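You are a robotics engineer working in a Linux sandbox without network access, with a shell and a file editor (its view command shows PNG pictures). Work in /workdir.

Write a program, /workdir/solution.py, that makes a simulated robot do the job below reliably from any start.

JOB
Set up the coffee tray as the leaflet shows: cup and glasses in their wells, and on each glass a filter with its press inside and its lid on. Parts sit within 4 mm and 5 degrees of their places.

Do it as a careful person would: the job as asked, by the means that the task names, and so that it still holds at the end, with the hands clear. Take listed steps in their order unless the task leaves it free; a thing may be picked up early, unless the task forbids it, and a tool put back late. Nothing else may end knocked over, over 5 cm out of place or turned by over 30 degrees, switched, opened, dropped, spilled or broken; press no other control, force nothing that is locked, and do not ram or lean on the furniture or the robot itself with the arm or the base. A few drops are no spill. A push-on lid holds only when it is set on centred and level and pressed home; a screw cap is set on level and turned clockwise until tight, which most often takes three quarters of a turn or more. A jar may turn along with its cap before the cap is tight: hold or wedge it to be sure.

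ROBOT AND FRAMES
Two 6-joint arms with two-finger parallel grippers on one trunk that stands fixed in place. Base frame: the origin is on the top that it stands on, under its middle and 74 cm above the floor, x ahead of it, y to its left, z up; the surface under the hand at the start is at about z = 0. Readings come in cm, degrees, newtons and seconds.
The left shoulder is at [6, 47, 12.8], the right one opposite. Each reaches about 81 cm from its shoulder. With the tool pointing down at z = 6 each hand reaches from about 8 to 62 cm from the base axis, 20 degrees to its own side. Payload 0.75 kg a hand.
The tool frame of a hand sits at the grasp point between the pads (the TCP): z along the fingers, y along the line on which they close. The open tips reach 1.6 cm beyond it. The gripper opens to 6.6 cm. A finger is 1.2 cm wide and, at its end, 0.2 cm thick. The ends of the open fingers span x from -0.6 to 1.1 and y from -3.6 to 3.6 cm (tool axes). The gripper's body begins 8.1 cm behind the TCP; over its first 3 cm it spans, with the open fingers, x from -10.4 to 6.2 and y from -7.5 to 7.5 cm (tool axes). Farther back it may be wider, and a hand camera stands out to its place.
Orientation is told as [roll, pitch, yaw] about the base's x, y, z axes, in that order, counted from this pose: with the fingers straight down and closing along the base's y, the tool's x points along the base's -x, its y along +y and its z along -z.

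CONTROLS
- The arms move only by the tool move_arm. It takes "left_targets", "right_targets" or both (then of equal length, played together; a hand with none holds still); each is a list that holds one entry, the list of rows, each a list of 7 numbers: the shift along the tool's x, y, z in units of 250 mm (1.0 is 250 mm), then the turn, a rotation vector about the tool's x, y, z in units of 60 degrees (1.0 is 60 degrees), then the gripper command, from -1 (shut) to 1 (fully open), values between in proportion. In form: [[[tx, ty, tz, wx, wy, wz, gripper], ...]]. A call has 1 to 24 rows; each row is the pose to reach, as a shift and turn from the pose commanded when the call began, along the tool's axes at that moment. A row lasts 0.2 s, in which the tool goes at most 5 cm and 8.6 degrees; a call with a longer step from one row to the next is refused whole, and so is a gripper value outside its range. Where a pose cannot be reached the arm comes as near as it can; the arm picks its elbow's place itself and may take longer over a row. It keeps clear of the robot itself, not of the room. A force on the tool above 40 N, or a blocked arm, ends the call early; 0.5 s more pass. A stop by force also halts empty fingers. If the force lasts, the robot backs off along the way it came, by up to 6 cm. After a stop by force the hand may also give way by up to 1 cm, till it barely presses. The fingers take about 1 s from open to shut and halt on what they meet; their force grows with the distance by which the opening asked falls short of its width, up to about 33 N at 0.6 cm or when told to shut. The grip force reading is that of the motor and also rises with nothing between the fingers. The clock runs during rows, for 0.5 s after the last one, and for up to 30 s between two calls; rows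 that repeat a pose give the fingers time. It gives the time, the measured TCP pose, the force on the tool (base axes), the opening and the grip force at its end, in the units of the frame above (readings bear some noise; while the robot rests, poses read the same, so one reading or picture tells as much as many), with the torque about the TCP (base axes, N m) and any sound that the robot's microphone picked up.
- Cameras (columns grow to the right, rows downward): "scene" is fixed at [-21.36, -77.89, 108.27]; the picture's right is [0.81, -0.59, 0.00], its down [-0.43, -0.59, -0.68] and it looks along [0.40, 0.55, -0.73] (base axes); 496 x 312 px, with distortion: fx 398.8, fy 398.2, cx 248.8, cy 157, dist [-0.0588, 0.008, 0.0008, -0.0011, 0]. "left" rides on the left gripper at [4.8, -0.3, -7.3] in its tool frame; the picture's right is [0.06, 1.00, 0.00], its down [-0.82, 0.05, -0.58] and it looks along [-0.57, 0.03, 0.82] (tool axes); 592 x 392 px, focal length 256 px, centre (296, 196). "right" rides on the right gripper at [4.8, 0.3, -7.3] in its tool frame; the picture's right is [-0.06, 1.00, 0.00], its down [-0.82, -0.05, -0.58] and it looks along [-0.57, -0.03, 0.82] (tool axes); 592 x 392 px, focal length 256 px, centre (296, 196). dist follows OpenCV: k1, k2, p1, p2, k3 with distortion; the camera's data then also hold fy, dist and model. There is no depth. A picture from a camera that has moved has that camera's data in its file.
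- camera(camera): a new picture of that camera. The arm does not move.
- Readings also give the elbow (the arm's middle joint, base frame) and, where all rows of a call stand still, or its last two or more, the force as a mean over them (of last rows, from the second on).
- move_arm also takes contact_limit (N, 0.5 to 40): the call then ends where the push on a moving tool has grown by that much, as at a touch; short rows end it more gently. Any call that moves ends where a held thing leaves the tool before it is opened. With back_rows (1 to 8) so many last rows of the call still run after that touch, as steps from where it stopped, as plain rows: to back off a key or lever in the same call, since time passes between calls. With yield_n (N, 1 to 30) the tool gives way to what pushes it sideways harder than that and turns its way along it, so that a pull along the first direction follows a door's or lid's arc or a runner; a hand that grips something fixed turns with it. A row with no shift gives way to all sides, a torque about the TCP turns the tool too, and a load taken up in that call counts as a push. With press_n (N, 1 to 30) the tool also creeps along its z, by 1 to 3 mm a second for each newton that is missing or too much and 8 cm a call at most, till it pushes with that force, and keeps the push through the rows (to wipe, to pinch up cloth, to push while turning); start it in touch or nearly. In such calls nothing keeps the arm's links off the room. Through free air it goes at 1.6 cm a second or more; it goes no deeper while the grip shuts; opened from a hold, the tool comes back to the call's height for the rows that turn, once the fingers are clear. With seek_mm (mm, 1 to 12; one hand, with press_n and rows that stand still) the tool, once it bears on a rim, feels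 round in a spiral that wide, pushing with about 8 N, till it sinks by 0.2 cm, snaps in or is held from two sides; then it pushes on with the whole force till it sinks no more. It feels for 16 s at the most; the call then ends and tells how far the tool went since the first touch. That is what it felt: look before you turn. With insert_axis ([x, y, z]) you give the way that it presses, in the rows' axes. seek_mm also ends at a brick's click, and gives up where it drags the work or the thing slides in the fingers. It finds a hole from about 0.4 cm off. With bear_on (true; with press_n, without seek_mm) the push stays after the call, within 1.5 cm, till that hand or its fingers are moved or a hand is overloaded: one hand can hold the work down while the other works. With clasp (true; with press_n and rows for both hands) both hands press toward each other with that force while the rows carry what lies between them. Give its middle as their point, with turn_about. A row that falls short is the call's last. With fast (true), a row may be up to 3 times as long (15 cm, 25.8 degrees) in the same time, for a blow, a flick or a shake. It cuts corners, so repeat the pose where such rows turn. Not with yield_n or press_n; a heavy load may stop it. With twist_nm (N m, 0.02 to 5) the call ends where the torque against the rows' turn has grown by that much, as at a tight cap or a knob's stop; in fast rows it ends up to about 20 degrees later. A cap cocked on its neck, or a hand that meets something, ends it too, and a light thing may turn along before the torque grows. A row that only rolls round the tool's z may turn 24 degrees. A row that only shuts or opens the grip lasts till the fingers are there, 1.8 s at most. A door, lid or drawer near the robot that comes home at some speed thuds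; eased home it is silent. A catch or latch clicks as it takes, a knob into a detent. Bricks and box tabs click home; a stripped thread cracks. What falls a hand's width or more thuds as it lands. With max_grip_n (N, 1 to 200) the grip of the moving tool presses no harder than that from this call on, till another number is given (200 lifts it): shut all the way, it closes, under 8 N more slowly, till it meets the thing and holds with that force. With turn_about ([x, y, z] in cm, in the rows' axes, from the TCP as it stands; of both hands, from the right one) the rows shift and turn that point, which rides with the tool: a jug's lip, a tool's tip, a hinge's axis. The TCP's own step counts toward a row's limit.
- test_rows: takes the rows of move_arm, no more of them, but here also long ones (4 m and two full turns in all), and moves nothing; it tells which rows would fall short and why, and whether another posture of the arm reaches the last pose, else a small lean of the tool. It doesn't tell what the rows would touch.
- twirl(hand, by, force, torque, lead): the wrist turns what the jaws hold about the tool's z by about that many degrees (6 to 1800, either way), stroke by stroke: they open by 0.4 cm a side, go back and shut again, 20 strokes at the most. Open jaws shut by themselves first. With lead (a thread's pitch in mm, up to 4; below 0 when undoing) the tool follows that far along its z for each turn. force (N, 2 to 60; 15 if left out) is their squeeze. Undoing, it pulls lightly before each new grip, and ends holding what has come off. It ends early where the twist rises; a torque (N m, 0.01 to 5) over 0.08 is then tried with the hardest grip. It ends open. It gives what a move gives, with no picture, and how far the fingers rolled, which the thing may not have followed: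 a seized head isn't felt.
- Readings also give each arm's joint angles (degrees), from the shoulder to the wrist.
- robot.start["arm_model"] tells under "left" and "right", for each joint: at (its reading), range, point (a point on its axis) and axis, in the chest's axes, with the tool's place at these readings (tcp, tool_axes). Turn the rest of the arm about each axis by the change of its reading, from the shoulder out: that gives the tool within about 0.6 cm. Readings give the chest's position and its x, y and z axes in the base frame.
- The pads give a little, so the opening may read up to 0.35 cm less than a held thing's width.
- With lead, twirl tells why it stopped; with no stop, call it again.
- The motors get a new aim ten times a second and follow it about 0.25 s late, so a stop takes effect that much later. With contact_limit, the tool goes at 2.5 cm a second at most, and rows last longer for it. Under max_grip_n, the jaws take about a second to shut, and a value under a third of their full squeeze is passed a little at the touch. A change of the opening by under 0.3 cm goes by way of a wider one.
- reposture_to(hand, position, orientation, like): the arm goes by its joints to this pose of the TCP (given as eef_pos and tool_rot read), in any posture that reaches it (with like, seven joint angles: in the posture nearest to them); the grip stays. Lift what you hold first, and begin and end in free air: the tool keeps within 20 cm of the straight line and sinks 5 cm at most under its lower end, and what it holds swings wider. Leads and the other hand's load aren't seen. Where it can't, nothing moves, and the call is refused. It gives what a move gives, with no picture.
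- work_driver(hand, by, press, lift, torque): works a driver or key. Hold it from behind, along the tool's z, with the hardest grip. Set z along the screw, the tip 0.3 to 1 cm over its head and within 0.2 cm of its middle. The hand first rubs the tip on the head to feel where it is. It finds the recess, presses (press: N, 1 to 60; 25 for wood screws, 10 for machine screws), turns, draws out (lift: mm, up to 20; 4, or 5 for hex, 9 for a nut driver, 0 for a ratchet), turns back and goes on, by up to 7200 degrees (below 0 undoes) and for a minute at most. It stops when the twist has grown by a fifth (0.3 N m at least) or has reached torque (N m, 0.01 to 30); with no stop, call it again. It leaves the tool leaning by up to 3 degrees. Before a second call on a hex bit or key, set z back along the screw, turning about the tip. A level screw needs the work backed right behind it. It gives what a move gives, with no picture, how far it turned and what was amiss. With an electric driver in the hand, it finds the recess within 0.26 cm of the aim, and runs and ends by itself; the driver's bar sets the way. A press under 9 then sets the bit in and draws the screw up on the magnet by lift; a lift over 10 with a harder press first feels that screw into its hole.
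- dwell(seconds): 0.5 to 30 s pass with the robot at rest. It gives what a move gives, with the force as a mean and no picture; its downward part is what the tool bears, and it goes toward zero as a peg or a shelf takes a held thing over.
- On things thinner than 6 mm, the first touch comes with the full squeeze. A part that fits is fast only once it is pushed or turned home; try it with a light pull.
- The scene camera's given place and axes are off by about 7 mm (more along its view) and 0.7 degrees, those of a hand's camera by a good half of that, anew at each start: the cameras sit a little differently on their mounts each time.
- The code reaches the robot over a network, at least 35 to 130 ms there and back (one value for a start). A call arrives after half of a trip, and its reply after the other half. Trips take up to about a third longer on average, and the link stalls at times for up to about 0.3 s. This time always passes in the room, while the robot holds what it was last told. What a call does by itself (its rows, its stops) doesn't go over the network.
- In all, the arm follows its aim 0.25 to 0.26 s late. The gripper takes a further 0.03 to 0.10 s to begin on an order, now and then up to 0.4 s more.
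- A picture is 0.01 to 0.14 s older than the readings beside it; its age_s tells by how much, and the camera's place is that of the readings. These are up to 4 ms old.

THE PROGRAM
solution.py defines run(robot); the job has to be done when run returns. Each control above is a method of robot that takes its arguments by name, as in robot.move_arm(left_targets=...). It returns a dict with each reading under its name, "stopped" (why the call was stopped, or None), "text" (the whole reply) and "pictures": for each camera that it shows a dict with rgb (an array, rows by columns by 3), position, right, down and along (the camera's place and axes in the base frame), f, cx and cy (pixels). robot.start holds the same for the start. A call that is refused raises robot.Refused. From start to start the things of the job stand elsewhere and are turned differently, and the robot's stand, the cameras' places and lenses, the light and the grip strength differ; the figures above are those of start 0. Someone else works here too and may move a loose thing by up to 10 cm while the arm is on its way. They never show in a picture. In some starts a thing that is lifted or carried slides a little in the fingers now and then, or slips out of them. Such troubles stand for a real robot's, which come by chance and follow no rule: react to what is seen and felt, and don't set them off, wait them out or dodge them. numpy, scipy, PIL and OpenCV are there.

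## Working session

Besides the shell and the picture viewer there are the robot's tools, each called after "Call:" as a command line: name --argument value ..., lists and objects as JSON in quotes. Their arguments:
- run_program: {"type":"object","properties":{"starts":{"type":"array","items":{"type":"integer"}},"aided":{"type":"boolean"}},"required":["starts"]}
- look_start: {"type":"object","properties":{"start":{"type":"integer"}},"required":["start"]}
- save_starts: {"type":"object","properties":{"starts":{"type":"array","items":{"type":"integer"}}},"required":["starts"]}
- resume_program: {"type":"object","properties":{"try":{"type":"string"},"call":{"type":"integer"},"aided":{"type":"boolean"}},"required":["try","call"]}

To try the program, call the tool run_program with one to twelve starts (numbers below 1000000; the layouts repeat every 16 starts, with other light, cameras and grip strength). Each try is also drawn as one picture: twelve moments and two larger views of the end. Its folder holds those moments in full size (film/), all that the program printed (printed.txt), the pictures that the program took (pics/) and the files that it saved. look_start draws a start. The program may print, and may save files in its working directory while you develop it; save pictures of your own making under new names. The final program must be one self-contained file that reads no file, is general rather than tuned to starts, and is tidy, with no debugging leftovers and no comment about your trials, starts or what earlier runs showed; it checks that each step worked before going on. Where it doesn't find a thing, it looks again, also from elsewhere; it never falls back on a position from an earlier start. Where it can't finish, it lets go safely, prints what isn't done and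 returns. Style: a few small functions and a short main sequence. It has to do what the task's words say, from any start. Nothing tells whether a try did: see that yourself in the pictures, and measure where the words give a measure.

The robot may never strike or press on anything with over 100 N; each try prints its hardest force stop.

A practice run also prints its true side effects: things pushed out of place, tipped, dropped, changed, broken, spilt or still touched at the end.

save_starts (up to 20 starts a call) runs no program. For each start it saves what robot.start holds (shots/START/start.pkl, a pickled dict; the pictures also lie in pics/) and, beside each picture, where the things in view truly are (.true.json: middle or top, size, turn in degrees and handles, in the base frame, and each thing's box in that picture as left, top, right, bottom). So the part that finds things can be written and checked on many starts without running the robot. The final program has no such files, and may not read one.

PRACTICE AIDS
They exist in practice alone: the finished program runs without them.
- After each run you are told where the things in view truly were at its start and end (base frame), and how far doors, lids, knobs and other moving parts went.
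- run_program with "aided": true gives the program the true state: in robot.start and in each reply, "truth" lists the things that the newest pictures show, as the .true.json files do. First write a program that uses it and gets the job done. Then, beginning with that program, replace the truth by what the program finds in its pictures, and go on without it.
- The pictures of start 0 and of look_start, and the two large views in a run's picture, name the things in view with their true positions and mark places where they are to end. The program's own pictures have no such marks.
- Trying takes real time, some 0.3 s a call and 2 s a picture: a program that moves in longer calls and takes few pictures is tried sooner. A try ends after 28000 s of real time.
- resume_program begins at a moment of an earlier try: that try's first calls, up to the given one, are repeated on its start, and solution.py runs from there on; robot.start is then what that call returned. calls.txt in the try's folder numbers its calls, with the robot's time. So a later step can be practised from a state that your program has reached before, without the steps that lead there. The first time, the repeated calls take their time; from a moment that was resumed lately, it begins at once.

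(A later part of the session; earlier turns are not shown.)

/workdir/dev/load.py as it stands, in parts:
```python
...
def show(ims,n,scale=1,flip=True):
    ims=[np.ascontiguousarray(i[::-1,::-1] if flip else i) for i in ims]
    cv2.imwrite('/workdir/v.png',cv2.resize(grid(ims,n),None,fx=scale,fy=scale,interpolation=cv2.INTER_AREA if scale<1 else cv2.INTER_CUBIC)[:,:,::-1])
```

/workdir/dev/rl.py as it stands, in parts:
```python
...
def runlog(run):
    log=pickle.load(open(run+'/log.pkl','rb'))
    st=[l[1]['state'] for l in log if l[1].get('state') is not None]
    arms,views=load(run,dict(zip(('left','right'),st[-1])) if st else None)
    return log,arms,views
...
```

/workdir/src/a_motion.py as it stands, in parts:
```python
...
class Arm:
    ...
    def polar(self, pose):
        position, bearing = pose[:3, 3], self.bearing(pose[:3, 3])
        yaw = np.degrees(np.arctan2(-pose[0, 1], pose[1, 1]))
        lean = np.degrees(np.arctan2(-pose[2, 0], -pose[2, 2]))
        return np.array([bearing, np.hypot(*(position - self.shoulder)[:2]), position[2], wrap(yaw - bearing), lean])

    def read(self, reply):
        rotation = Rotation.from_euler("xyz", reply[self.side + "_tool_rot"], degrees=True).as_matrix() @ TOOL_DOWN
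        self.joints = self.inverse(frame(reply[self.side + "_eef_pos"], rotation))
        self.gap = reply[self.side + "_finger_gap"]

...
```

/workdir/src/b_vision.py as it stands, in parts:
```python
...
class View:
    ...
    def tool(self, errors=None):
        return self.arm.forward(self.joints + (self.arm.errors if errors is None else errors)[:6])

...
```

```bash
cd /workdir && cat src/c_parts.py src/d_tray.py
```

```text
# ---------------------------------------------------------------- the parts

ALL, FAR, NEAR = 0, -1, 1         # the half of a ring that shows as an edge, seen from the camera
METAL, DARK, MILK = (0.0, -0.6, 0.0), (0.35, 0.0, 0.0), (-0.9, 0.0, -1.2)      # contrasts of edges
STEEL = ((-0.45, 0.2, 0.06), (1.0, 0.8, 0.3))                                   # a range of colour, less the table's


class Shape:
    """A round part. profile: (height, radius); rings: (radius, height, contrast, half); colours: (radius, height,
    range); it is gripped at the height `hold`, where it is `width` wide."""

    def __init__(self, profile, rings, colours, hold, width, opaque=True):
        self.profile, self.rings, self.colours = np.array(profile), rings, colours
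        self.hold, self.width, self.opaque = hold, width, opaque
        self.height, self.radius = self.profile.max(axis=0)
        outlines = [ring(*spec[:3], count=int(16 + 12 * spec[0])) for spec in rings]
        self.outline = np.vstack(outlines)
        self.halves = np.repeat([spec[3] for spec in rings], list(map(len, outlines)))
        self.hull = np.vstack([ring(radius, height, METAL, count=12)[:, :3] for height, radius in profile])

    def covers(self, eye, points):
        """Which of these points the part hides from the eye; both are in the part's own frame."""
        levels = np.arange(0.05, self.height, 0.15)
        share = (levels - points[:, 2:]) / (eye[2] - points[:, 2:])
        crossing = points[:, None, :2] + share[..., None] * (eye[:2] - points[:, None, :2])
        inside = np.linalg.norm(crossing, axis=2) < np.interp(levels, *self.profile.T) - 0.02
        return self.opaque & np.any(inside & (levels > points[:, 2:] + 0.2), axis=1)

    def sight(self, view, camera, pose):
        eye, points = apply(np.linalg.inv(pose), camera[:3, 3]), self.outline[:, :3]
        towards = np.sum((eye - points) * np.cross(self.outline[:, 3:6], UP), axis=1)
        return view, camera, placed(self.outline, pose), (self.halves * towards >= 0) & ~self.covers(eye, points)

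    def fit(self, view, pose, spread, reaches):
        """The pose near this one that suits the view best; `spread` bounds its shift and its tilt about the grip."""
        camera, pivot = view.camera(), frame(self.hold * UP)
        facing = self.sight(view, camera, pose)[3]

        def moved(x):
            return pose @ pivot @ nudge(np.r_[x, 0, 0, 0][:6]) @ np.linalg.inv(pivot)
        return moved(fit(lambda x: [(view, camera, placed(self.outline, moved(x)), facing)],
                         np.zeros(len(spread)), spread, reaches)[0])

    def clearness(self, view, pose):
        """From 0 to 1, how plainly the view shows the part's edges at this pose; 0 if most are out of sight."""
        _, camera, outline, facing = self.sight(view, view.camera(), pose)
        pixels, normals = trace(view, camera, outline)
        values, seen = view.sample(pixels[:, None] + np.array([[-1.3], [1.3]]) * normals[:, None])
        rise = np.clip(np.sum((values[:, 1] - values[:, 0]) * outline[:, 6:], axis=1) / 0.15, -1, 1)
        seen = facing & seen.all(axis=1)
        groups = [seen & np.all(outline[:, 6:] == contrast, axis=1) for contrast in {spec[2] for spec in self.rings}]
        scores = [max(rise[group].sum() / (group.sum() + 1), 0) for group in groups]
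        return np.prod(scores) ** (1 / len(scores)) * (seen.sum() > 0.45 * facing.sum())

    def coloured(self, view, pose):
        for radius, height, (low, high) in self.colours:
            points = ring(radius, height, METAL, count=24)[:, :3]
            values, seen = view.sample(view.project(apply(pose, points))[None])
            seen = seen[0] & ~self.covers(apply(np.linalg.inv(pose), view.camera()[:3, 3]), points)
            colour = np.median(values[0][seen], axis=0) - view.table_colour() if seen.any() else np.full(3, np.inf)
            if not np.all((colour > low) & (colour < high)):
                return False
        return True

    def candidates(self, view, height):
        """Places at this height where the view shows rings like the part's."""
        step, camera = 0.2, view.camera()
        xs, ys = (value + np.arange(-28, 28, step) for value in camera[:2, 3] + camera[:2, 2] * (camera[2, 3] - height))
        offsets, score = np.meshgrid(*2 * [np.arange(-23, 24) * step]), 0
        for radius, level, contrast, _ in self.rings:
            values, seen = view.from_above(xs, ys, height + level)
            layer = cv2.GaussianBlur(values @ np.float32(contrast), (0, 0), 0.7)
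            slopes = [cv2.Sobel(layer, -1, *order) / 4 for order in ((1, 0), (0, 1))]
            weight = cv2.erode(seen.astype(np.uint8), np.ones((5, 5))) / np.hypot(np.hypot(*slopes), 0.08)
            band = np.exp(-((np.hypot(*offsets) - radius) / step) ** 2)
            for slope, offset in zip(slopes, offsets):
                score += cv2.filter2D(slope * weight, -1, band * offset / radius / band.sum()) / len(self.rings)
        peaks = np.argwhere((score >= cv2.dilate(score, np.ones((21, 21)))) & (score > 0.2))
        return [np.array([xs[i], ys[j], height]) for j, i in sorted(peaks, key=lambda peak: -score[tuple(peak)])[:4]]

    def spot(self, view, height=0.0):
        """The parts of this shape that stand at this height in the view, as (clearness, position)."""
        poses = [self.fit(view, frame(place), [1, 1, 0.25], (5, 3, 2)) for place in self.candidates(view, height)]
        found = [(self.clearness(view, pose), pose[:3, 3]) for pose in poses if self.coloured(view, pose)]
        return [(clearness, position) for clearness, position in found if clearness > 0.3]


SHAPES = {
    "cup": Shape([(0, 1.7), (0.8, 1.7), (2.0, 2.4), (4.4, 2.5)],
                 [(2.49, 4.3, (0, 0, -0.6), ALL), (2.2, 4.4, DARK, ALL)],
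                 [(1.2, 4.4, ((-2.0, 0.3, 0.3), (0.1, 1.0, 0.8)))], hold=2.8, width=4.85),
    "glass": Shape([(0, 2.45), (7.8, 3.0)],
                   [(3.01, 7.76, (0, -1.2, 0), ALL), (2.28, 2.46, MILK, FAR), (2.21, 1.0, MILK, NEAR)],
                   [(1.2, 2.45, ((-0.1, 0.12, 0.06), (0.7, 0.48, 0.2)))], hold=5.3, width=5.65, opaque=False),
    "filter": Shape([(0, 2.4), (0.8, 2.4), (0.9, 4.15), (1.05, 4.15), (1.1, 2.57), (5.8, 2.57)],
                    [(2.36, 5.75, DARK, ALL), (4.2, 1.04, METAL, ALL)],
                    [(1.2, 5.8, ((-3.0, -0.2, -0.2), (-0.6, 0.8, 0.3))), (3.5, 1.0, STEEL)], hold=3.3, width=5.15),
    "press": Shape([(0, 2.2), (0.35, 2.2), (0.4, 0.33), (2.3, 0.33), (2.35, 0.58), (3.7, 0.58)],
                   [(2.25, 0.3, METAL, FAR), (2.24, 0.09, METAL, NEAR), (0.56, 3.62, (-0.3, -0.4, 0), FAR)],
                   [(1.4, 0.4, STEEL)], hold=2.85, width=1.15),
    "lid": Shape([(0, 2.95), (0.85, 2.95), (0.9, 2.35), (1.8, 1.9), (1.85, 0.7), (3.3, 0.7)],
                 [(2.98, 0.8, METAL, FAR), (2.92, 0.02, METAL, NEAR), (0.67, 3.18, DARK, FAR), (0.63, 2.13, DARK, NEAR)],
                 [(0.25, 3.3, ((-3.0, 0.0, -0.1), (-0.1, 0.8, 0.3))), (1.4, 1.85, STEEL)], hold=2.5, width=1.45),
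}
COUNTS = {"cup": 1, "glass": 2, "filter": 2, "press": 2, "lid": 2}      # in the leaflet's order


class Part:
    def __init__(self, kind, position):
        self.kind, self.shape, self.position, self.seat = kind, SHAPES[kind], np.array(position, float), None


def find_parts(views, known=()):
    """The parts on the table that the views agree on best, besides the known ones."""
    sightings = []
    for view in views:
        for kind, shape in SHAPES.items():
            for clearness, position in shape.spot(view):
                distance = np.linalg.norm(view.camera()[:3, 3] - position)
                if distance < 52 and -5 < position[0] < 70 and abs(position[1]) < 62:
                    sightings.append((kind, position, clearness ** 3 * min(1, 35 / distance) ** 3))
    guesses = []
    for kind, position, _ in sightings:
        near = [(other, weight) for same, other, weight in sightings if same == kind and np.hypot(*(other - position)[:2]) < 2]
        places, weights = map(np.array, zip(*near))
        guesses.append((weights.sum(), Part(kind, weights @ places / weights.sum() * [1, 1, 0])))
    parts = list(known)
    for support, part in sorted(guesses, key=lambda guess: -guess[0]):
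        apart = all(np.hypot(*(part.position - other.position)[:2]) > part.shape.radius + other.shape.radius for other in parts)
        if support > 0.12 and apart and sum(other.kind == part.kind for other in parts) < COUNTS[part.kind]:
            parts.append(part); part.support = support
    return parts


# ---------------------------------------------------------------- the tray, and calibrating the arms on it

TRAY_HALF, TRAY_TOP = np.array([14.5, 7.0]), 1.6
WELLS = {"cup": [((0.0, -2.8), 1.82)], "glass": [((8.5, 1.0), 2.55), ((-8.5, 1.0), 2.55)]}
LEAFLET_HALF, LEAFLET_LEAN = 21.0, 27.0
ERROR_SPREAD = np.r_[1.5, 1.0, 1.0, 2.5, 1.5, 2.5, 0.3, 0.3, 0.7, 0.4, 0.4, 0.4]


def tray_outline():
    wells = [ring(radius, TRAY_TOP, (0.5, 0, 0), centre) for kind in WELLS.values() for centre, radius in kind]
    sides = []
    for quarter in range(4):
        length, out = TRAY_HALF[quarter % 2] - 1.5, TRAY_HALF[1 - quarter % 2]
        for height in (TRAY_TOP, 0.0):
            side = line((-length, -out, height), (length, -out, height), (0.2, 0, 0.5), int(2.5 * length))
            sides.append(placed(side, frame(np.zeros(3), turn("z", 90 * quarter))))
    return np.vstack(wells + sides), np.repeat([False, True], [sum(map(len, wells)), sum(map(len, sides))])


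TRAY_OUTLINE, TRAY_SIDES = tray_outline()


def tray_pose(tray):
    return frame([tray[0], tray[1], 0], turn("z", tray[2]))


def tray_sight(view, camera, tray):
    """A side that is turned to the camera stands out by its foot, one turned away by its upper edge."""
    outline = placed(TRAY_OUTLINE, tray_pose(tray))
    towards = np.sum((camera[:3, 3] - outline[:, :3]) * np.cross(outline[:, 3:6], UP), axis=1)
    return view, camera, outline, ~TRAY_SIDES | np.where(outline[:, 2] > 0, towards < 0, towards > 2)


def spot_box(views, height, shade, kernel, yaws):
    """The place (x, y, yaw) on the table where `kernel` best matches the views' mean `shade`; None if none does."""
    xs, ys = np.arange(0, 80, 0.5), np.arange(-50, 50, 0.5)
    votes, looks = 0, 0
    for view in views:
        values, seen = view.from_above(xs, ys, height)
        weight = seen / np.sum((np.dstack(np.meshgrid(xs, ys)) - view.camera()[:2, 3]) ** 2 + 200, axis=2) ** 2
        votes += weight * np.clip(shade(values - view.table_colour()), 0, 1)
        looks += weight
    mean = np.where(looks > 0, votes / (looks + 1e-15) - 0.35, 0).astype(np.float32)
    offsets = np.dstack(np.meshgrid(*2 * [np.arange(-28, 28.1, 0.5)]))
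    ahead, best = np.outer(np.abs(ys) < 32, xs < 70).astype(np.uint8), (0.25, None)
    for yaw in yaws:
        weights = kernel(offsets @ turn("z", yaw)[:2, :2])
        scores = cv2.filter2D(mean, -1, weights / weights[weights > 0].sum(), borderType=cv2.BORDER_REPLICATE)
        _, score, _, (i, j) = cv2.minMaxLoc(scores, ahead)
        if score > best[0]:
            best = (score, np.array([xs[i], ys[j], yaw]))
    return best[1]


def spot_tray(views):
    """The tray's rough middle and turn, by its red wood."""
    def kernel(points):
        beyond = (np.abs(points) - TRAY_HALF).max(axis=2)
        return (beyond < 0) - 0.7 * ((beyond > 0) & (beyond < 2.5))
    return spot_box(views, TRAY_TOP, lambda colour: -colour[..., GREEN] / 0.12 * (colour[..., LIGHT] < -0.15),
                    kernel, range(0, 180, 3))


def spot_leaflet(views):
    """The middle of the leaflet's front foot and the way it leans, by its white paper."""
    def kernel(points):
        depth, aside = points[..., 0], np.abs(points[..., 1]) - LEAFLET_HALF
        return np.sign(depth) * (np.abs(depth) < 3) * (aside < 0) - 2.5 * (np.abs(depth - 1) < 2) * (aside > 0) * (aside < 3)
    return spot_box(views, 0, lambda colour: colour[..., GREY] / 0.25 * (colour[..., LIGHT] > -0.3), kernel, range(-40, 41, 2))


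def finger_sights(views, errors):
    """The straight edges of the fingers, in the tool's frame."""
    def outline(view):
        return np.vstack([line(c[a] + 0.15 * (c[b] - c[a]), c[b] + 0.15 * (c[a] - c[b]), (side, 0, 0), count)
                          for side, c in zip((-1, 1), view.fingers()) for a, b, count in ((0, 1, 12), (1, 2, 6), (3, 4, 12))])
    return [(view, view.arm.mount @ nudge(errors[6:]), outline(view), np.ones(60, bool)) for view in views]


def find_fingers(arm, views):
    """How the camera really sits on the hand, by where it sees the fingers."""
    bare = [copy.copy(view) for view in views]
    for view in bare:
        view.hidden = np.zeros_like(view.hidden)
    arm.errors = fit(lambda errors: finger_sights(bare, errors), arm.errors, ERROR_SPREAD, (22, 14, 8, 4, 2, 2))[0]
    for view in views:
        view.hide_fingers()
    return bare


def calibrate(arms, views, bare, tray, reaches):
    """Set the arms' errors so that they agree best with these views. Returns the tray and the share of edges that fit."""
    def sights(x):
        errors = dict(zip(arms, x[3:].reshape(-1, 12)))
        return [tray_sight(view, view.camera(errors[view.arm]), x[:3]) for view in views] + \
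               [sight for arm in arms for sight in finger_sights(bare[arm], errors[arm])]
    start, prior = np.concatenate([tray] + [arm.errors for arm in arms]), np.r_[tray, np.zeros(12 * len(arms))]
    x, good, seen = fit(sights, start, np.r_[5, 5, 10, np.tile(ERROR_SPREAD, len(arms))], reaches, prior)
    for arm, errors in zip(arms, x[3:].reshape(-1, 12)):
        arm.errors = errors
    return x[:3], good / max(seen, 1)
```

```bash
cd /workdir && cat src/e_room.py src/f_survey.py
```

```text
# ---------------------------------------------------------------- room to move

GRIP_POINT = np.array([0.3, 0.0, 1.2])        # where a part's axis passes between the fingertips
NESTING = {"cup": (0.8, 0.8), "glass": (0.8, 0.8), "filter": (7.1, 0.7), "press": (2.6, 3.2), "lid": (5.12, 0.7)}
RAIL = [[x, y, z] for x in (-3.5, 0, 3.5) for y in (-7.5, -4, 0, 4, 7.5) for z in (-8.1, -12)]
BRACKETS = [[x, y, z] for x, z in ((-10.4, -8.1), (-7, -8.1), (-10.4, -13), (7.5, -6.5), (7.5, -10)) for y in (-2.5, 2.5)]
WRIST = [[x, y, z] for x, y in ((-4, 0), (4, 0), (0, -4), (0, 4)) for z in (-16, -21)]
MARGIN = 2.2


def hand_points(gap):
    finger = np.array([[-0.1, 0, 1.6], [0.9, 0, 1.6], [-1, 1.2, -1], [1.4, 1.2, -1], [-2, 2.5, -4], [3, 3.5, -4]]) + [0, gap / 2, 0]
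    return np.vstack([finger, finger * [1, -1, 1], RAIL, BRACKETS, WRIST])


class Seat:
    """Where a part is to go: into a `well` of the tray, onto the part in the seat `under`, or to a `spot` on the table."""

    def __init__(self, kind, well=None, under=None, spot=None):
        self.kind, self.well, self.under, self.spot, self.part = kind, well, under, spot, None
        self.rise, self.depth = NESTING[kind] if spot is None else (0.0, 0.0)


class Table:
    """What is known of the things on the table."""

    def __init__(self, arms):
        self.arms, self.parts, self.tray, self.leaflet, self.failures = arms, [], None, None, []
        glasses = [Seat("glass", well=centre) for centre, _ in WELLS["glass"]]
        filters = [Seat("filter", under=glass) for glass in glasses]
        self.seats = [Seat("cup", well=WELLS["cup"][0][0])] + glasses + filters
        self.seats += [Seat(kind, under=under) for kind in ("press", "lid") for under in filters]

    def place_of(self, seat):
        if seat.spot is not None:
            return seat.spot
        base = seat.under.part.position if seat.under else apply(tray_pose(self.tray), [*seat.well, 0])
        return base + seat.rise * UP

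    def clearance(self, points, ignore=()):
        """The least distance from these points to the things on the table and to the robot's stands."""
        posts = [[0, 0, 4.6, 6], [-1, 0, 3, 60]] + [[*arm.shoulder[:2], 10.5, 8] for arm in self.arms]
        posts += [[*part.position[:2], radius, part.position[2] + height]
                  for part in self.parts if part not in ignore for height, radius in part.shape.profile[1:]]
        posts = np.array(posts)
        aside = np.hypot(points[:, :1] - posts[:, 0], points[:, 1:2] - posts[:, 1]) - posts[:, 2]
        gaps = [np.maximum(aside, points[:, 2:] - posts[:, 3]).min()]
        depth, along, height = apply(np.linalg.inv(tray_pose(self.leaflet)), points).T
        face = height * np.sin(np.radians(LEAFLET_LEAN)) - depth * np.cos(np.radians(LEAFLET_LEAN))
        return min(gaps + [np.maximum(np.abs(along) - LEAFLET_HALF, face).min()])

    def free_spots(self, part):
        """Seats on the bare table with room for the part, the nearest first."""
        spots = np.array([[x, y, 0.0] for x in range(12, 52, 4) for y in range(-40, 41, 4)])
        off_tray = (np.abs(apply(np.linalg.inv(tray_pose(self.tray)), spots)[:, :2]) - TRAY_HALF).max(axis=1)
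        spots = [spot for spot, gap in zip(spots, off_tray) if min(gap, self.clearance(spot[None], [part])) > part.shape.radius + 2.5]
        return [Seat(part.kind, spot=spot) for spot in sorted(spots, key=lambda spot: np.linalg.norm(spot - part.position))]

    def room(self, arm, poses, points, ignore=()):
        """The clearance of these points of the hand over these poses; far below zero where one is out of reach."""
        if not all(map(arm.can_reach, poses)):
            return -100
        return self.clearance(np.vstack([apply(pose, points) for pose in poses]), ignore)

    def route(self, arm, start, goal, points, ignore=()):
        """The stops of the lowest way from start to goal that keeps clear of things, and its clearance."""
        wanted = min(MARGIN, self.room(arm, [start, goal], points, ignore) - 0.3)
        best = (-np.inf, [goal])
        for height, limit in [(0, 99)] + [(height, limit) for limit in (99, 46, 36) for height in range(9, 31, 3)]:
            stops = [start] + [raised(arm, end, height, limit) for end in (start, goal)] + [goal]
            stops = [b for a, b in zip(stops, stops[1:]) if not np.allclose(a, b)] or [goal]
            poses = [pose for a, b in zip([start] + stops, stops) for pose in arm.arc(a, b)]
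            best = max(best, (self.room(arm, poses, points, ignore), stops), key=lambda way: way[0])
            if best[0] >= wanted:
                break
        return best[1], best[0]


def raised(arm, pose, height, limit):
    """The pose lifted to this height, and drawn in as far as `limit` and the arm's reach ask."""
    bearing, radius, level, twist, lean = arm.polar(pose)
    if height <= level and radius <= limit:
        return pose
    for radius in np.arange(min(radius, limit), 20, -1.5):
        if arm.can_reach(arm.station(bearing, radius + 0.5, max(height, level), twist, lean)):
            break
    return arm.station(bearing, radius, max(height, level), twist, lean)


def lifted(pose, height):
    return frame(height * UP) @ pose


def grasp_pose(arm, shape, position, twist, lean):
    return tool_pose(position + shape.hold * UP, arm.bearing(position) + twist, lean) @ frame(-GRIP_POINT)


def best_twist(table, arm, part, position, lean, depth):
    """How to turn the hand to hold the part at this position, and the cost of that; infinite if it cannot."""
    shape, best = part.shape, (np.inf, None)
    ignore = [other for other in table.parts if other is part or np.hypot(*(other.position - position)[:2]) < 1.5]
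    above = max(depth, shape.height - shape.hold) + 1.2
    for twist in (0, 15, -15, 30, -30, 50, -50, 70, -70):
        if abs(twist) / 15 >= best[0]:
            break
        pose = grasp_pose(arm, shape, position, twist, lean)
        poses = [pose, lifted(pose, above + 3), frame(arm.aside(pose)) @ lifted(pose, above)]
        room = table.room(arm, poses, hand_points(min(shape.width + 2, OPEN_GAP)), ignore)
        if room > 0.4:
            best = min(best, (abs(twist) / 15 + 4 * max(2 - room, 0) ** 2, twist))
    return best


Plan = namedtuple("Plan", "cost arm lean first_twist last_twist")


def plan_move(table, part, seat):
    """The best way to take the part to the seat in one go. Ways that have failed for this kind count as worse."""
    plans, position = [Plan(np.inf, None, 0, 0, 0)], table.place_of(seat)
    for arm in table.arms:
        for lean in (0, 8, 16, 24, 32):
            take, first = best_twist(table, arm, part, part.position, lean, part.seat.depth if part.seat else 0)
            if take < np.inf:
                put, last = best_twist(table, arm, part, position, lean, seat.depth)
                reach = np.hypot(*(position - arm.shoulder)[:2]) + np.hypot(*(position - part.position)[:2])
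                failures = table.failures.count((part.kind, arm, lean))
                plans.append(Plan(take + put + (lean / 16) ** 2 + reach / 40 + failures ** 2 / 5, arm, lean, first, last))
    return min(plans, key=lambda plan: plan.cost)


def next_stop(table, part, seat):
    """The seat itself, or a spot on the table where the part can be taken up again in a better way."""
    best = (plan_move(table, part, seat).cost, seat)
    if best[0] > 12:
        for stop in table.free_spots(part)[::3]:
            cost = plan_move(table, part, stop).cost + plan_move(table, Part(part.kind, stop.spot), seat).cost + 3
            best = min(best, (cost, stop), key=lambda way: way[0])
    return best[1]


# ---------------------------------------------------------------- looking the table over

SWEEP = [(0, 21), (30, 21), (60, 21), (90, 21), (80, 40), (60, 40), (40, 40), (20, 40), (0, 40)]     # bearing, radius
TRAY_STATIONS = [(6, 19, 0, 0), (4, 13, 65, 0), (10, 12, 0, 18), (4, 13, -65, 0), (9, 17, 0, -14)]   # back, height, twist, lean


def home(arm):
    return arm.station(0, 24, 29)


def sweep(arm, shift=0):
    """Pictures of the arm's side of the table, from high up."""
    views = []
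    for bearing, radius in SWEEP:
        arm.travel(arm.station(arm.sign * (bearing - shift), radius + shift / 5, 28, 0, -12 if radius < 30 else 0))
        views.append(arm.look())
    return views


def study_tray(arm, tray):
    """Close pictures of the tray with the wrist in different postures."""
    bearing, radius, *_ = arm.polar(tray_pose(tray))
    views = []
    arm.travel(arm.station(bearing, 40, 24))
    for back, height, twist, lean in TRAY_STATIONS:
        poses = [arm.station(bearing, r, height, twist, lean) for r in np.arange(radius - back, 20, -1)]
        arm.travel(next(filter(arm.can_reach, poses)))
        views.append(arm.look())
    arm.travel(arm.station(bearing, 38, 24), home(arm))
    return views


def set_up_arm(arm):
    """Calibrate the arm on its own fingers and on the tray. Returns its pictures and where it sees the tray."""
    for shift in (0, 10, -10):
        views = sweep(arm, shift)
        bare = {arm: find_fingers(arm, views)[::3]}
        rough, errors, guesses = spot_tray(views), arm.errors, []
        if rough is not None:
            close = study_tray(arm, rough)
            for flip in (0, 180):
                arm.errors = errors
                tray, _ = calibrate([arm], close[:1], bare, rough + [0, 0, flip], (24, 20, 16, 12, 8, 5, 3))
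                tray, share = calibrate([arm], close, bare, tray, (16, 10, 6, 4, 2, 2))
                guesses.append((share, tray, arm.errors))
            share, tray, arm.errors = max(guesses, key=lambda guess: guess[0])
            if share > 0.65:
                for view in views + close:
                    view.hide_fingers()
                return views + close, tray
            arm.errors = errors
    raise Setback("the tray was not found")


def align_arms(arms, trays):
    """Turn the arms' zero bearings so that both see the tray in the same place, and return that place."""
    def seen(turns):
        return np.array([[*(arm.shoulder + turn("z", by) @ (tray * [1, 1, 0] - arm.shoulder))[:2], tray[2] + by]
                         for arm, tray, by in zip(arms, trays, turns)])
    turns = least_squares(lambda turns: np.r_[wrap(np.subtract(*seen(turns))) * [1, 1, 0.5], 0.1 * turns], [0, 0]).x
    for arm, by in zip(arms, turns):
        arm.errors[0] += arm.sign * by
    first, second = seen(turns)
    return first + wrap(second - first) / 2


def first_look(table):
    for arm in table.arms:
        arm.travel(home(arm))
    views, trays = zip(*map(set_up_arm, table.arms))
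    table.tray, views = align_arms(table.arms, trays), sum(views, [])
    table.leaflet, table.parts = spot_leaflet(views), find_parts(views)


def look_again(table, shift):
    """Find the tray and the loose parts anew."""
    views = []
    for arm in table.arms:
        views += sweep(arm, shift)
        arm.travel(home(arm))
    rough, cameras = spot_tray(views), [view.camera() for view in views]
    guesses = [table.tray] if rough is None else [table.tray, np.r_[rough[:2], table.tray[2] + wrap(2 * (rough[2] - table.tray[2])) / 2]]
    fits = [fit(lambda x: [tray_sight(view, camera, x) for view, camera in zip(views, cameras)], guess, [2, 2, 5], WIDE[2:])
            for guess in guesses]
    table.tray = max(fits, key=lambda result: result[1])[0]
    seated = [seat.part for seat in table.seats if seat.part]
    for part in seated:
        part.position = table.place_of(part.seat)
        for view in views:
            view.hide(part.position + part.shape.hull, 2)
    table.parts = find_parts(views, seated)
    note('again', table.tray, [(p.kind, np.round(p.position[:2], 1).tolist(), round(float(p.support), 1)) for p in table.parts if not p.seat])
```

```bash
cd /workdir && cat src/g_handle.py src/h_main.py src/rec.py; cat dev/ih.py dev/rl.py dev/ev.py dev/tr.py
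```

```text
# ---------------------------------------------------------------- picking and placing

def outer_points(arm):
    """Points on the hand and on what it holds, in the tool's frame."""
    return np.vstack([hand_points(arm.gap)] + ([apply(arm.held, arm.load.shape.hull)] if arm.load else []))


def go(table, arm, goal):
    stops, room = table.route(arm, arm.pose, goal, outer_points(arm), [arm.load])
    if room < 1.5: note('  room', room)
    arm.travel(*stops)


def pin_part(part, view):
    """Measure the place of a part that is about where it is expected."""
    pose = part.shape.fit(view, frame(part.position), [1, 1, 0.25], WIDE)
    clearness = part.shape.clearness(view, pose)
    note('  pin', part.kind, pose[:3, 3] - part.position, clearness)
    if clearness < 0.3:
        raise Setback(f"the {part.kind} is not where it was")
    part.position = pose[:3, 3]


def pin_tray(table, view, near):
    """Measure the tray's place by its edges round `near`. Returns how much higher than expected it seems."""
    camera = view.camera()
    for part in table.parts:
        if part.seat:
            view.hide(part.position + part.shape.hull, 3)

    def sights(x):
        _, _, outline, facing = tray_sight(view, camera, x[:3])
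        outline[:, 2] += x[3]
        return [(view, camera, outline, facing & (np.linalg.norm(outline[:, :3] - near, axis=1) < 11))]
    x, good, seen = fit(sights, np.r_[table.tray, 0], [1, 1, 2, 0.2], WIDE)
    note('  tray', x - np.r_[table.tray, 0], good, seen)
    if good < max(20, 0.5 * seen):
        raise Setback("the tray is not where it was")
    table.tray = x[:3]
    return x[3]


def pin_seat(table, seat, view):
    """Measure where the part in this seat has to stand."""
    if seat.well:
        return pin_tray(table, view, table.place_of(seat)) * UP + table.place_of(seat)
    if seat.under:
        pin_part(seat.under.part, view)
    return table.place_of(seat)


def pin_load(arm):
    """Measure how the part lies in the fingers. Returns the view, with the part hidden."""
    view, shape = arm.look(), arm.load.shape
    pose = shape.fit(view, view.tool() @ arm.held, [0.5, 0.1, 0.5, 1, 5], WIDE)
    note('  held', six_of(np.linalg.inv(view.tool() @ arm.held) @ pose), shape.clearness(view, pose), arm.gap)
    arm.held = np.linalg.inv(view.tool()) @ pose
    view.hide(apply(pose, shape.hull), 3)
    return view


def pick(table, part, plan):
    arm, shape = plan.arm, part.shape
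    above = max(part.seat.depth if part.seat else 0, shape.height - shape.hold) + 1.2

    def grasp():
        return grasp_pose(arm, shape, part.position, plan.first_twist, plan.lean)
    go(table, arm, lifted(grasp(), above + 3))
    arm.robot.tag = 'hover ' + part.kind
    near = [position for _, position in shape.spot(arm.look(), part.position[2]) if np.linalg.norm(position - part.position) < 1.8]
    if not near:
        raise Setback(f"the {part.kind} is not where it was")
    part.position = near[0]
    arm.gap_asked = min(shape.width + 2, OPEN_GAP)
    arm.swoop(lifted(grasp(), above))
    arm.robot.tag = 'ready ' + part.kind
    pin_part(part, arm.look())
    for _ in range(3):
        arm.swoop(grasp(), above)
        arm.robot.tag = 'around ' + part.kind
        pin_part(part, arm.look())
        miss = six_of(np.linalg.inv(grasp()) @ arm.pose)[:3]
        note('  miss', miss)
        if np.all(np.abs(miss) < [0.22, 0.25, 0.25]):
            break
        arm.rise(above + 1)
    else:
        raise Setback(f"the fingers did not get round the {part.kind}")
    arm.held = np.linalg.inv(arm.pose) @ frame(part.position, turn("z", arm.bearing(part.position) + plan.first_twist))
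    arm.held[1, 3] = 0
    arm.grip(0)
    if abs(arm.gap - shape.width) > 0.5:
        raise Setback(f"the fingers did not close on the {part.kind}")
    if part.seat:
        part.seat.part, part.seat = None, None
    arm.load = part
    arm.rise(above + 2.5)
    arm.robot.tag = 'lifted ' + part.kind
    pin_load(arm)


def peek_pose(table, arm, goal, depth):
    """A pose beside the goal from which the camera sees the seat past the part in the fingers."""
    bearing = arm.bearing(goal[:3, 3])
    coming = 1 if arm.bearing(arm.pose[:3, 3]) > bearing else -1
    poses = [frame(8 * side * goal[:3, 1] - back * heading(bearing)) @ lifted(goal, depth + height)
             for height in (3, 6, 9, 12) for back in (0.8, 3) for side in (coming, -coming)]
    return max(poses, key=lambda pose: min(MARGIN, table.room(arm, [pose], outer_points(arm), [arm.load])))


def lower(table, arm, seat, twist):
    """Bring the part in the fingers down into the seat; tells whether it has got there."""
    position, kind = table.place_of(seat), seat.kind

    def goal():
        return frame(position, turn("z", arm.bearing(position) + twist)) @ np.linalg.inv(arm.held)
    go(table, arm, peek_pose(table, arm, goal(), seat.depth))
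    arm.robot.tag = 'peek ' + kind
    position = pin_seat(table, seat, pin_load(arm))
    go(table, arm, lifted(goal(), seat.depth + 3))
    arm.swoop(lifted(goal(), seat.depth + 1))
    arm.robot.tag = 'over ' + kind
    pin_load(arm)
    for _ in range(2):
        arm.swoop(lifted(goal(), -0.1), seat.depth + 1.1)
        arm.robot.tag = 'down ' + kind
        pin_load(arm)
        miss = (arm.pose @ arm.held)[:3, 3] - position
        note('  down', miss)
        if np.hypot(*miss[:2]) < 0.25 and abs(miss[2]) < 0.3:
            arm.load.position = position
            return True
        arm.rise(seat.depth + 2.5)
    return False


def let_go(arm):
    part, arm.load = arm.load, None
    arm.grip(min(arm.gap + 1.0, OPEN_GAP))
    arm.rise(part.shape.height - part.shape.hold + 4.5)
    arm.grip(OPEN_GAP)


def place(table, arm, seat, twist):
    part = arm.load
    if not any(lower(table, arm, seat, twist) for _ in range(3)):
        raise Setback(f"the {part.kind} did not go into its place")
    if seat.spot is None:
        part.seat, seat.part = seat, part
    let_go(arm)
    arm.robot.tag = 'after ' + part.kind
    view = arm.look()
    if part.kind != 'press':
        pin_part(part, view)


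def set_aside(table, arm):
    """Put what the hand holds on a free spot of the table."""
    part, lean = arm.load, arm.polar(arm.pose)[4]
    part.position = (arm.pose @ arm.held)[:3, 3]
    for stop in table.free_spots(part):
        cost, twist = best_twist(table, arm, part, stop.spot, lean, 0)
        if cost < 1:
            return place(table, arm, stop, twist)


def withdraw(table):
    """Empty the hands and bring them home."""
    for arm in table.arms:
        if arm.load:
            set_aside(table, arm)
        if np.linalg.norm((arm.pose - home(arm))[:3, 3]) > 4:
            arm.grip(max(arm.gap_asked, min(arm.gap + 1.0, OPEN_GAP)))
            if arm.can_reach(lifted(arm.pose, 4)):
                arm.rise(4)
            arm.gap_asked = OPEN_GAP
            go(table, arm, home(arm))


# ---------------------------------------------------------------- the job

def choose(table, kind):
    """The part of this kind to move next and its seat, paired so that all of them get there most easily."""
    seats = [seat for seat in table.seats if seat.kind == kind and not seat.part]
    parts = [part for part in table.parts if part.kind == kind and not part.seat]
    if len(parts) < len(seats):
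        raise Setback(f"a {kind} was not found")
    order = min(parts, parts[::-1], key=lambda order: sum(min(plan_move(table, *pair).cost, 30) for pair in zip(order, seats)))
    return order[0], seats[0]


def move_next(table, kind):
    part, seat = choose(table, kind)
    stop = next_stop(table, part, seat)
    plan = plan_move(table, part, stop)
    if plan.arm is None:
        raise Setback(f"the {kind} is out of reach")
    note(kind, plan.arm.side, plan.lean, plan.first_twist, plan.last_twist, plan.cost, stop.spot)
    for arm in table.arms:
        if arm is not plan.arm and np.linalg.norm((arm.pose - home(arm))[:3, 3]) > 4:
            go(table, arm, home(arm))
    try:
        pick(table, part, plan)
        place(table, plan.arm, stop, plan.last_twist)
    except Setback:
        table.failures.append((kind, plan.arm, plan.lean))
        raise


def body(robot):
    table = Table([Arm(robot, side) for side in ("left", "right")])
    robot.tag = 'survey'
    first_look(table)
    robot.state = [arm.errors for arm in table.arms]
    for kind in COUNTS:
        setbacks = 0
        while any(seat.kind == kind and not seat.part for seat in table.seats):
            try:
                move_next(table, kind)
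            except Setback as setback:
                note('SETBACK', setback); print(kind, setback)
                setbacks += 1
                withdraw(table)
                if setbacks > 4:
                    return
                robot.tag = 'again'
                look_again(table, (0, 10, -10)[setbacks % 3])
    withdraw(table)


import pickle, traceback
class Recorder:
    def __init__(self, robot):
        self._r = robot; self.start = robot.start; self.Refused = robot.Refused; self.log = [('start', {}, robot.start)]; self.tag = ''; self.state = None
        self.truth = robot.start.get('truth')
    def __getattr__(self, name):
        f = getattr(self._r, name)
        def call(**kw):
            o = f(**kw); self.log.append((name, dict(kw, tag=self.tag, state=self.state), o)); self.truth = o.get('truth', self.truth); return o
        return call
    def dump(self):
        pickle.dump(self.log, open('log.pkl', 'wb'))
NOTES = []
def note(*a): NOTES.append('%d ' % len(REC.log) + ' '.join(str(np.round(x, 2) if isinstance(x, (float, np.ndarray)) else x) for x in a))
def run(robot):
    global REC
    np.set_printoptions(suppress=True, linewidth=200)
    REC = robot = Recorder(robot)
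    try: body(robot)
    except Exception: note(traceback.format_exc()); print(traceback.format_exc()[-300:])
    finally: robot.dump(); open('notes.txt', 'w').write('\n'.join(NOTES))
exec(open('/workdir/dev/rl.py').read())
def episodes(runs,kind):
    """(run, reference pose in tool frame, views while held)"""
    out=[]
    for r in runs:
        log,arms,views=runlog(r); vs=[v for v in views if v.tag.endswith(' '+kind)]
        for i,v in enumerate(vs):
            if v.tag.startswith('ready'):
                t=min([t for t in v.truth if KIND.get(t['name'])==kind],key=lambda t:np.hypot(*(t['centre'][:2]-v.tool()[:2,3])))
                S=SHAPES[kind]; c=[p for _,p in S.spot(v) if np.hypot(*(p[:2]-t['centre'][:2]))<2.5]
                if not c: continue
                P=S.fit(v,frame(c[0]),[1,1,.25],(3,2,2)); j=i+1
                while j+1<len(vs) and vs[j+1].tag.startswith('around'): j+=1
                if j>=len(vs) or not vs[j].tag.startswith('around'): continue
                yaw=v.arm.polar(vs[j].tool()); held=np.linalg.inv(vs[j].tool())@frame(P[:3,3],turn('z',yaw[0]+yaw[3]))
                k=j+1
                while k<len(vs) and vs[k].tag.split()[0] in('lifted','peek','over'): k+=1
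                out.append((r[-2:],held,vs[j:k]))
    return out
exec(open('/workdir/dev/load.py').read())
KIND={'coffee glass':'glass','coffee filter':'filter','filter press':'press','filter lid':'lid','green tea cup':'cup'}
def runlog(run):
    log=pickle.load(open(run+'/log.pkl','rb'))
    st=[l[1]['state'] for l in log if l[1].get('state') is not None]
    arms,views=load(run,dict(zip(('left','right'),st[-1])) if st else None)
    return log,arms,views
def crop(v,s=1.6): return cv2.resize(v.rgb[0:250,140:452],None,fx=s,fy=s,interpolation=cv2.INTER_CUBIC)
"""judge aided runs from the last truth of every thing"""
import sys,glob,pickle,numpy as np
def judge(run):
    log=pickle.load(open(run+'/log.pkl','rb')); notes=open(run+'/notes.txt').read().split('\n')
    tr=None; seen={}
    for l in log:
        if l[0]!='camera': continue
        for t in l[2].get('truth',[]):
            if t['name']=='coffee tray': tr=t
    if tr is None: return 'unaided'
    a=np.radians(tr['yaw']); R=np.array([[np.cos(a),-np.sin(a)],[np.sin(a),np.cos(a)]]); W=[tr['centre'][:2]+R@w for w in ((8.5,1),(-8.5,1),(0,-2.8))]
    Z={'coffee glass':.8,'coffee filter':7.9,'filter press':10.5,'filter lid':13.05,'green tea cup':.8}
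    for l in log:
        if l[0]!='camera': continue
        for t in l[2].get('truth',[]):
            if t['name'] in Z:
                d=[np.hypot(*(w-t['centre'][:2])) for w in W]; k=int(np.argmin(d))
                if d[k]<2: seen[t['name'].split()[-1][0],k]=(d[k],t['foot_top_z'][0]-Z[t['name']],t['tilt'])
    return '%d '%len(seen)+' '.join('%s%.1f%s'%(k[0],10*v[0],'' if abs(v[1])<.16 and v[2]<2 else '(dz%.1f t%d)'%v[1:]) for k,v in seen.items())+' | '+'; '.join(n for n in notes if 'SETBACK' in n or 'Error' in n)
for pat in sys.argv[1:]:
    for r in sorted(glob.glob('/workdir/runs/%s_*'%pat),key=lambda r:int(r.split('start')[1])): print(r.split('/')[-1],judge(r))
exec(open('/workdir/dev/rl.py').read())
def trace_run(run,a,b,name):
    log=pickle.load(open(run+'/log.pkl','rb'))
    for i,(n,kw,o) in list(enumerate(log))[a:b]:
        if n=='move_arm':
            s='left' if 'left_targets' in kw else 'right'; r=np.array(kw[s+'_targets'][0])
            print(i,'%.1f'%o['time'],s[0],len(r),'cmd',r[-1,:3]*25,'tcp',np.array(o[s+'_eef_pos']),'gap',o[s+'_finger_gap'],'grip',o[s+'_grasp_force'],'F',o[s+'_force'],o['stopped'] or '',[(k,v) for k,v in o.items() if 'sound' in k or 'out of' in k] or '')
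        else: print(i,kw['tag'],[(t['centre'],t['tilt'],t['foot_top_z'][0]) for t in o['truth'] if name in t['name']])
if __name__=='__main__': trace_run('runs/'+sys.argv[1],int(sys.argv[2]),int(sys.argv[3]),sys.argv[4])
```

```bash
cd /workdir && cat dev/load.py && ls runs | tail -30 && python3 dev/ev.py 011 012 && cat runs/012_start1/notes.txt | head -70
```

```text
import sys,pickle,types,glob,time
for f in sorted(glob.glob('/workdir/src/[a-g]_*.py')): exec(compile(open(f).read(),f,'exec'))
np.set_printoptions(precision=2,suppress=True,linewidth=170,sign=' ')
RUNS=sorted(glob.glob('/workdir/runs/006_*')+glob.glob('/workdir/runs/009_*'),key=lambda r:int(r.split('start')[1]))
def load(run,errors=None):
    log=pickle.load(open(run+'/log.pkl','rb')); rb=types.SimpleNamespace(start=log[0][2])
    arms={s:Arm(rb,s) for s in ('left','right')}; views=[]
    if errors is not None:
        for s in arms: arms[s].errors=errors[s]
    for i,(name,kw,o) in enumerate(log[1:]):
        if name=='move_arm':
            for a in arms.values(): a.read(o)
        if name=='camera':
            v=View(arms[kw['camera']],o['pictures'][kw['camera']]); v.tag=kw['tag']; v.truth=o.get('truth'); v.call=i+1; v.rgb=o['pictures'][kw['camera']]['rgb']; views.append(v)
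    return arms,views
def truth(views,name):
    out={}
    for v in views:
        for t in v.truth:
            if t['name']==name: out[tuple(t['centre'])]=t
    return list(out.values())
def grid(ims,n):
    ims=list(ims)
    while len(ims)%n: ims.append(0*ims[0])
    return np.vstack([np.hstack(ims[i:i+n]) for i in range(0,len(ims),n)])
def show(ims,n,scale=1,flip=True):
    ims=[np.ascontiguousarray(i[::-1,::-1] if flip else i) for i in ims]
    cv2.imwrite('/workdir/v.png',cv2.resize(grid(ims,n),None,fx=scale,fy=scale,interpolation=cv2.INTER_AREA if scale<1 else cv2.INTER_CUBIC)[:,:,::-1])
006_start1
006_start9
007_start9
008_start4
008_start9
009_start10
009_start11
009_start12
009_start13
009_start15
009_start2
009_start3
009_start4
009_start5
009_start6
009_start7
009_start8
010_start0
010_start1
010_start9
011_start1
011_start7
012_start0
012_start1
012_start2
012_start3
012_start4
012_start5
012_start6
012_start8
011_start1 2 c1.0 g0.9 | 
011_start7 9 c0.9 g1.1 g1.1 f1.5 f1.8 p1.1 p2.7 l1.1 l1.2 | 
012_start0 9 c0.6 g1.4 g0.7 f2.0 f0.9 p2.0 p0.5 l2.6 l1.7 | 122 SETBACK the glass is not where it was
012_start1 3 c1.5 g0.1 g8.1(dz1.1 t6) | 148 SETBACK the glass did not go into its place
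012_start2 3 c10.5(dz2.2 t3) c0.7 g14.2(dz1.4 t1) | 131 SETBACK the glass did not go into its place
012_start3 3 c13.5(dz3.9 t1) c1.4 g14.9(dz1.2 t3) | 131 SETBACK the glass did not go into its place
012_start4 2 c1.3 g13.6(dz0.8 t1) | 128 SETBACK the glass did not go into its place
012_start5 3 c2.5 g0.5 g9.5(dz1.4 t4) | 152 SETBACK the glass did not go into its place
012_start6 3 c1.1 g0.5 g14.4(dz1.0 t6) | 151 SETBACK the glass did not go into its place; 245 SETBACK the glass did not go into its place
012_start8 1 c1.2 | 93 SETBACK the glass slipped out of the fingers; 135 SETBACK a glass was not found; 173 SETBACK a glass was not found; 211 SETBACK a glass was not found; 249 SETBACK a glass was not found
65 cup right 0 0 0 1.89 None
69   pin cup [ 0.02  0.   -0.01] 0.89
71   pin cup [ 0.   -0.03  0.01] 0.85
71   miss [-0.2  -0.06 -0.  ]
74   held [ 0.14 -0.01 -0.08 -0.05 -1.94 -0.  ] 0.84 4.6
76   held [-0.02  0.01  0.02 -0.03  0.13  0.  ] 0.79 4.6
76   tray [ 0.01 -0.08  0.13  0.06] 79 80
79   held [-0.   -0.01  0.03 -0.05 -0.11  0.  ] 0.77 4.6
81   held [-0.04 -0.01  0.03 -0.1   0.36 -0.  ] 0.75 4.6
81   down [-0.07 -0.01  0.01]
85   pin cup [-0.06 -0.07  0.09] 0.9
85 glass right 0 0 0 1.91 None
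89   pin glass [ 0.02  0.   -0.01] 0.87
91   pin glass [ 0.02 -0.03  0.06] 0.78
91   miss [0.01 0.06 0.07]
94   held [-0.05  0.05  0.07  0.23 -0.27  0.  ] 0.65 5.62
96   held [ 0.02  0.   -0.01  0.02 -0.2  -0.  ] 0.58 5.62
96   tray [-0.03 -0.02 -0.    0.08] 55 62
99   held [-0.02  0.    0.03 -0.    0.11  0.  ] 0.59 5.62
101   held [-0.01 -0.    0.   -0.01  0.12 -0.  ] 0.65 5.62
101   down [-0.09  0.01 -0.06]
105   pin glass [ 0.01  0.05 -0.01] 0.74
105 glass left 0 0 0 1.56 None
110   pin glass [-0.02 -0.   -0.04] 0.7
112   pin glass [-0.    0.04  0.  ] 0.62
112   miss [-0.04 -0.08 -0.07]
115   held [ 0.07  0.02  0.05  0.05 -0.79  0.  ] 0.55 5.67
117   held [-0.    0.    0.02 -0.03 -0.2  -0.  ] 0.47 5.67
117   tray [-0.01  0.17 -0.34 -0.02] 59 66
120   held [-0.    0.    0.01  0.21  0.16  0.  ] 0.55 5.67
122   held [-0.51 -0.01  0.2  -0.02  3.52 -0.  ] 0.51 5.67
122   down [-0.3   0.39  0.28]
125   held [ 0.48 -0.01 -0.02 -0.14 -4.44 -0.  ] 0.46 5.67
125   down [ 0.66 -1.09  1.78]
128   held [ 0.01 -0.   -0.03 -0.04  0.    0.  ] 0.46 5.67
128   tray [-0.   -0.03 -0.04 -0.02] 59 66
131   held [-0.02  0.    0.02  0.02  0.03  0.  ] 0.49 5.67
133   held [-0.26  0.01  0.06  0.08  2.17  0.  ] 0.51 5.67
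133   down [-0.11  0.19  0.96]
136   held [ 0.29 -0.01 -0.02  0.04 -2.68 -0.  ] 0.47 5.65
136   down [ 0.46 -0.65  1.05]
139   held [ 0.01 -0.01 -0.03 -0.05  0.01 -0.  ] 0.46 5.65
139   tray [-0.    0.03  0.07  0.01] 45 55
142   held [-0.02  0.01  0.04  0.05  0.01 -0.  ] 0.44 5.65
144   held [-0.36 -0.    0.05 -0.01  3.26 -0.  ] 0.52 5.65
144   down [-0.25  0.38  0.27]
147   held [ 0.09  0.01  0.    0.07 -0.72  0.  ] 0.48 5.65
147   down [ 0.54 -0.44  1.66]
148 SETBACK the glass did not go into its place
150   held [ 0.02 -0.01 -0.03  0.03 -0.03  0.  ] 0.52 5.65
153   held [-0.   -0.   -0.02 -0.08  0.13 -0.  ] 0.5 5.65
155   held [-0.35  0.    0.12 -0.17  2.31  0.  ] 0.49 5.65
155   down [-0.51  0.24  0.31]
158   held [ 0.03 -0.01 -0.05 -0.02  0.39 -0.  ] 0.5 5.65
158   down [ 0.34 -0.51  1.13]
161   held [-0.   -0.01  0.02  0.02 -0.02 -0.  ] 0.52 5.65
164   held [ 0.    0.01  0.    0.22 -0.13 -0.  ] 0.5 5.65
166   held [-0.42  0.01  0.15 -0.    2.16 -0.  ] 0.47 5.65
166   down [-0.4   0.38  0.39]
169   held [ 0.06 -0.01 -0.04 -0.25 -0.05 -0.  ] 0.49 5.65
169   down [ 0.46 -0.42  1.07]
172   held [-0.   -0.    0.02 -0.05 -0.02  0.  ] 0.48 5.65
175   held [ 0.    0.   -0.01 -0.01  0.05 -0.  ] 0.48 5.65
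177   held [-0.32 -0.02  0.09 -0.19  2.12  0.  ] 0.5 5.65
177   down [-0.33  0.34  0.44]
180   held [ 0.06 -0.02 -0.01 -0.11 -0.42 -0.  ] 0.5 5.65
180   down [ 0.53 -0.54  1.12]
181 Traceback (most recent call last):
  File "solution.py", line 1002, in body
    move_next(table, kind)
```

View /workdir/start0/pics/000_scene.png

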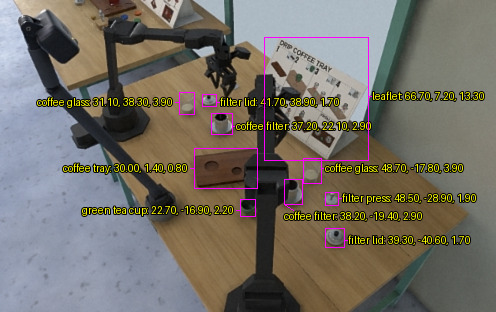

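```bash
cd /workdir && cat > dev/t20.py <<'E'
exec(open('/workdir/dev/rl.py').read())
ims=[]
for s in (1,2,3,4,5,6):
    log,arms,views=runlog('runs/012_start%d'%s)
    vs=[v for v in views if v.tag=='over glass']
    v=vs[1] if s in(1,5,6) else vs[0]
    print(s,v.call,v.arm.side,v.arm.polar(v.tool()))
    for t in v.truth:
        if t['name'] in('coffee tray',) or (t['name']=='coffee glass' and np.hypot(*(t['centre'][:2]-v.tool()[:2,3]))<4): print('  ',{k:t[k] for k in t if k not in('box',)})
    ims.append(cv2.resize(v.rgb[0:260,150:450],None,fx=1.7,fy=1.7,interpolation=cv2.INTER_CUBIC))
show(ims,3)
E
python3 dev/t20.py
```

```text
1 119 left [-57.14  47.08   9.51   0.17  -0.67]
   {'name': 'coffee tray', 'centre': [30.9, -0.6, 0.8], 'size': [29.0, 14.0, 1.6], 'yaw': -86.0, 'tilt': 0, 'foot_top_z': [0.0, 1.6]}
   {'name': 'coffee glass', 'centre': [31.6, 7.7, 6.9], 'size': [6.0, 6.0, 7.8], 'yaw': 145.0, 'tilt': 0, 'foot_top_z': [2.9, 10.8]}
2 102 left [-66.03  56.8    9.46  -0.45   7.34]
   {'name': 'coffee tray', 'centre': [37.8, -6.1, 0.8], 'size': [29.0, 14.0, 1.6], 'yaw': 162.0, 'tilt': 0, 'foot_top_z': [0.0, 1.6]}
   {'name': 'coffee glass', 'centre': [29.6, -4.8, 7.0], 'size': [6.0, 6.0, 7.8], 'yaw': 64.0, 'tilt': 0, 'foot_top_z': [3.1, 10.9]}
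3 102 left [-51.38  48.56   9.22   0.17   2.81]
   {'name': 'coffee tray', 'centre': [27.5, 7.3, 0.8], 'size': [29.0, 14.0, 1.6], 'yaw': 9.0, 'tilt': 0, 'foot_top_z': [0.0, 1.6]}
   {'name': 'coffee glass', 'centre': [36.1, 9.3, 6.8], 'size': [6.0, 6.0, 7.8], 'yaw': -104.0, 'tilt': 3, 'foot_top_z': [2.6, 10.9]}
4 99 right [41.31 50.73 10.13 -0.28  4.61]
   {'name': 'coffee tray', 'centre': [42.3, -4.8, 0.8], 'size': [29.0, 14.0, 1.6], 'yaw': -86.0, 'tilt': 0, 'foot_top_z': [0.0, 1.6]}
   {'name': 'coffee glass', 'centre': [44.3, -12.9, 7.7], 'size': [6.0, 6.0, 7.8], 'yaw': 39.0, 'tilt': 5, 'foot_top_z': [3.6, 11.9]}
5 123 left [-45.29  52.1    9.41  -0.03   2.79]
   {'name': 'coffee tray', 'centre': [41.2, 1.9, 0.8], 'size': [29.0, 14.0, 1.6], 'yaw': -91.0, 'tilt': 0, 'foot_top_z': [0.0, 1.6]}
   {'name': 'coffee glass', 'centre': [42.7, 10.3, 6.7], 'size': [6.0, 6.0, 7.8], 'yaw': -59.0, 'tilt': 3, 'foot_top_z': [2.6, 10.9]}
6 122 left [-49.35  46.78   9.26  -0.53   1.33]
   {'name': 'coffee tray', 'centre': [34.9, 3.0, 0.8], 'size': [29.0, 14.0, 1.6], 'yaw': -91.0, 'tilt': 0, 'foot_top_z': [0.0, 1.6]}
   {'name': 'coffee glass', 'centre': [36.5, 11.3, 6.9], 'size': [6.0, 6.0, 7.8], 'yaw': -142.0, 'tilt': 2, 'foot_top_z': [2.9, 10.9]}
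```

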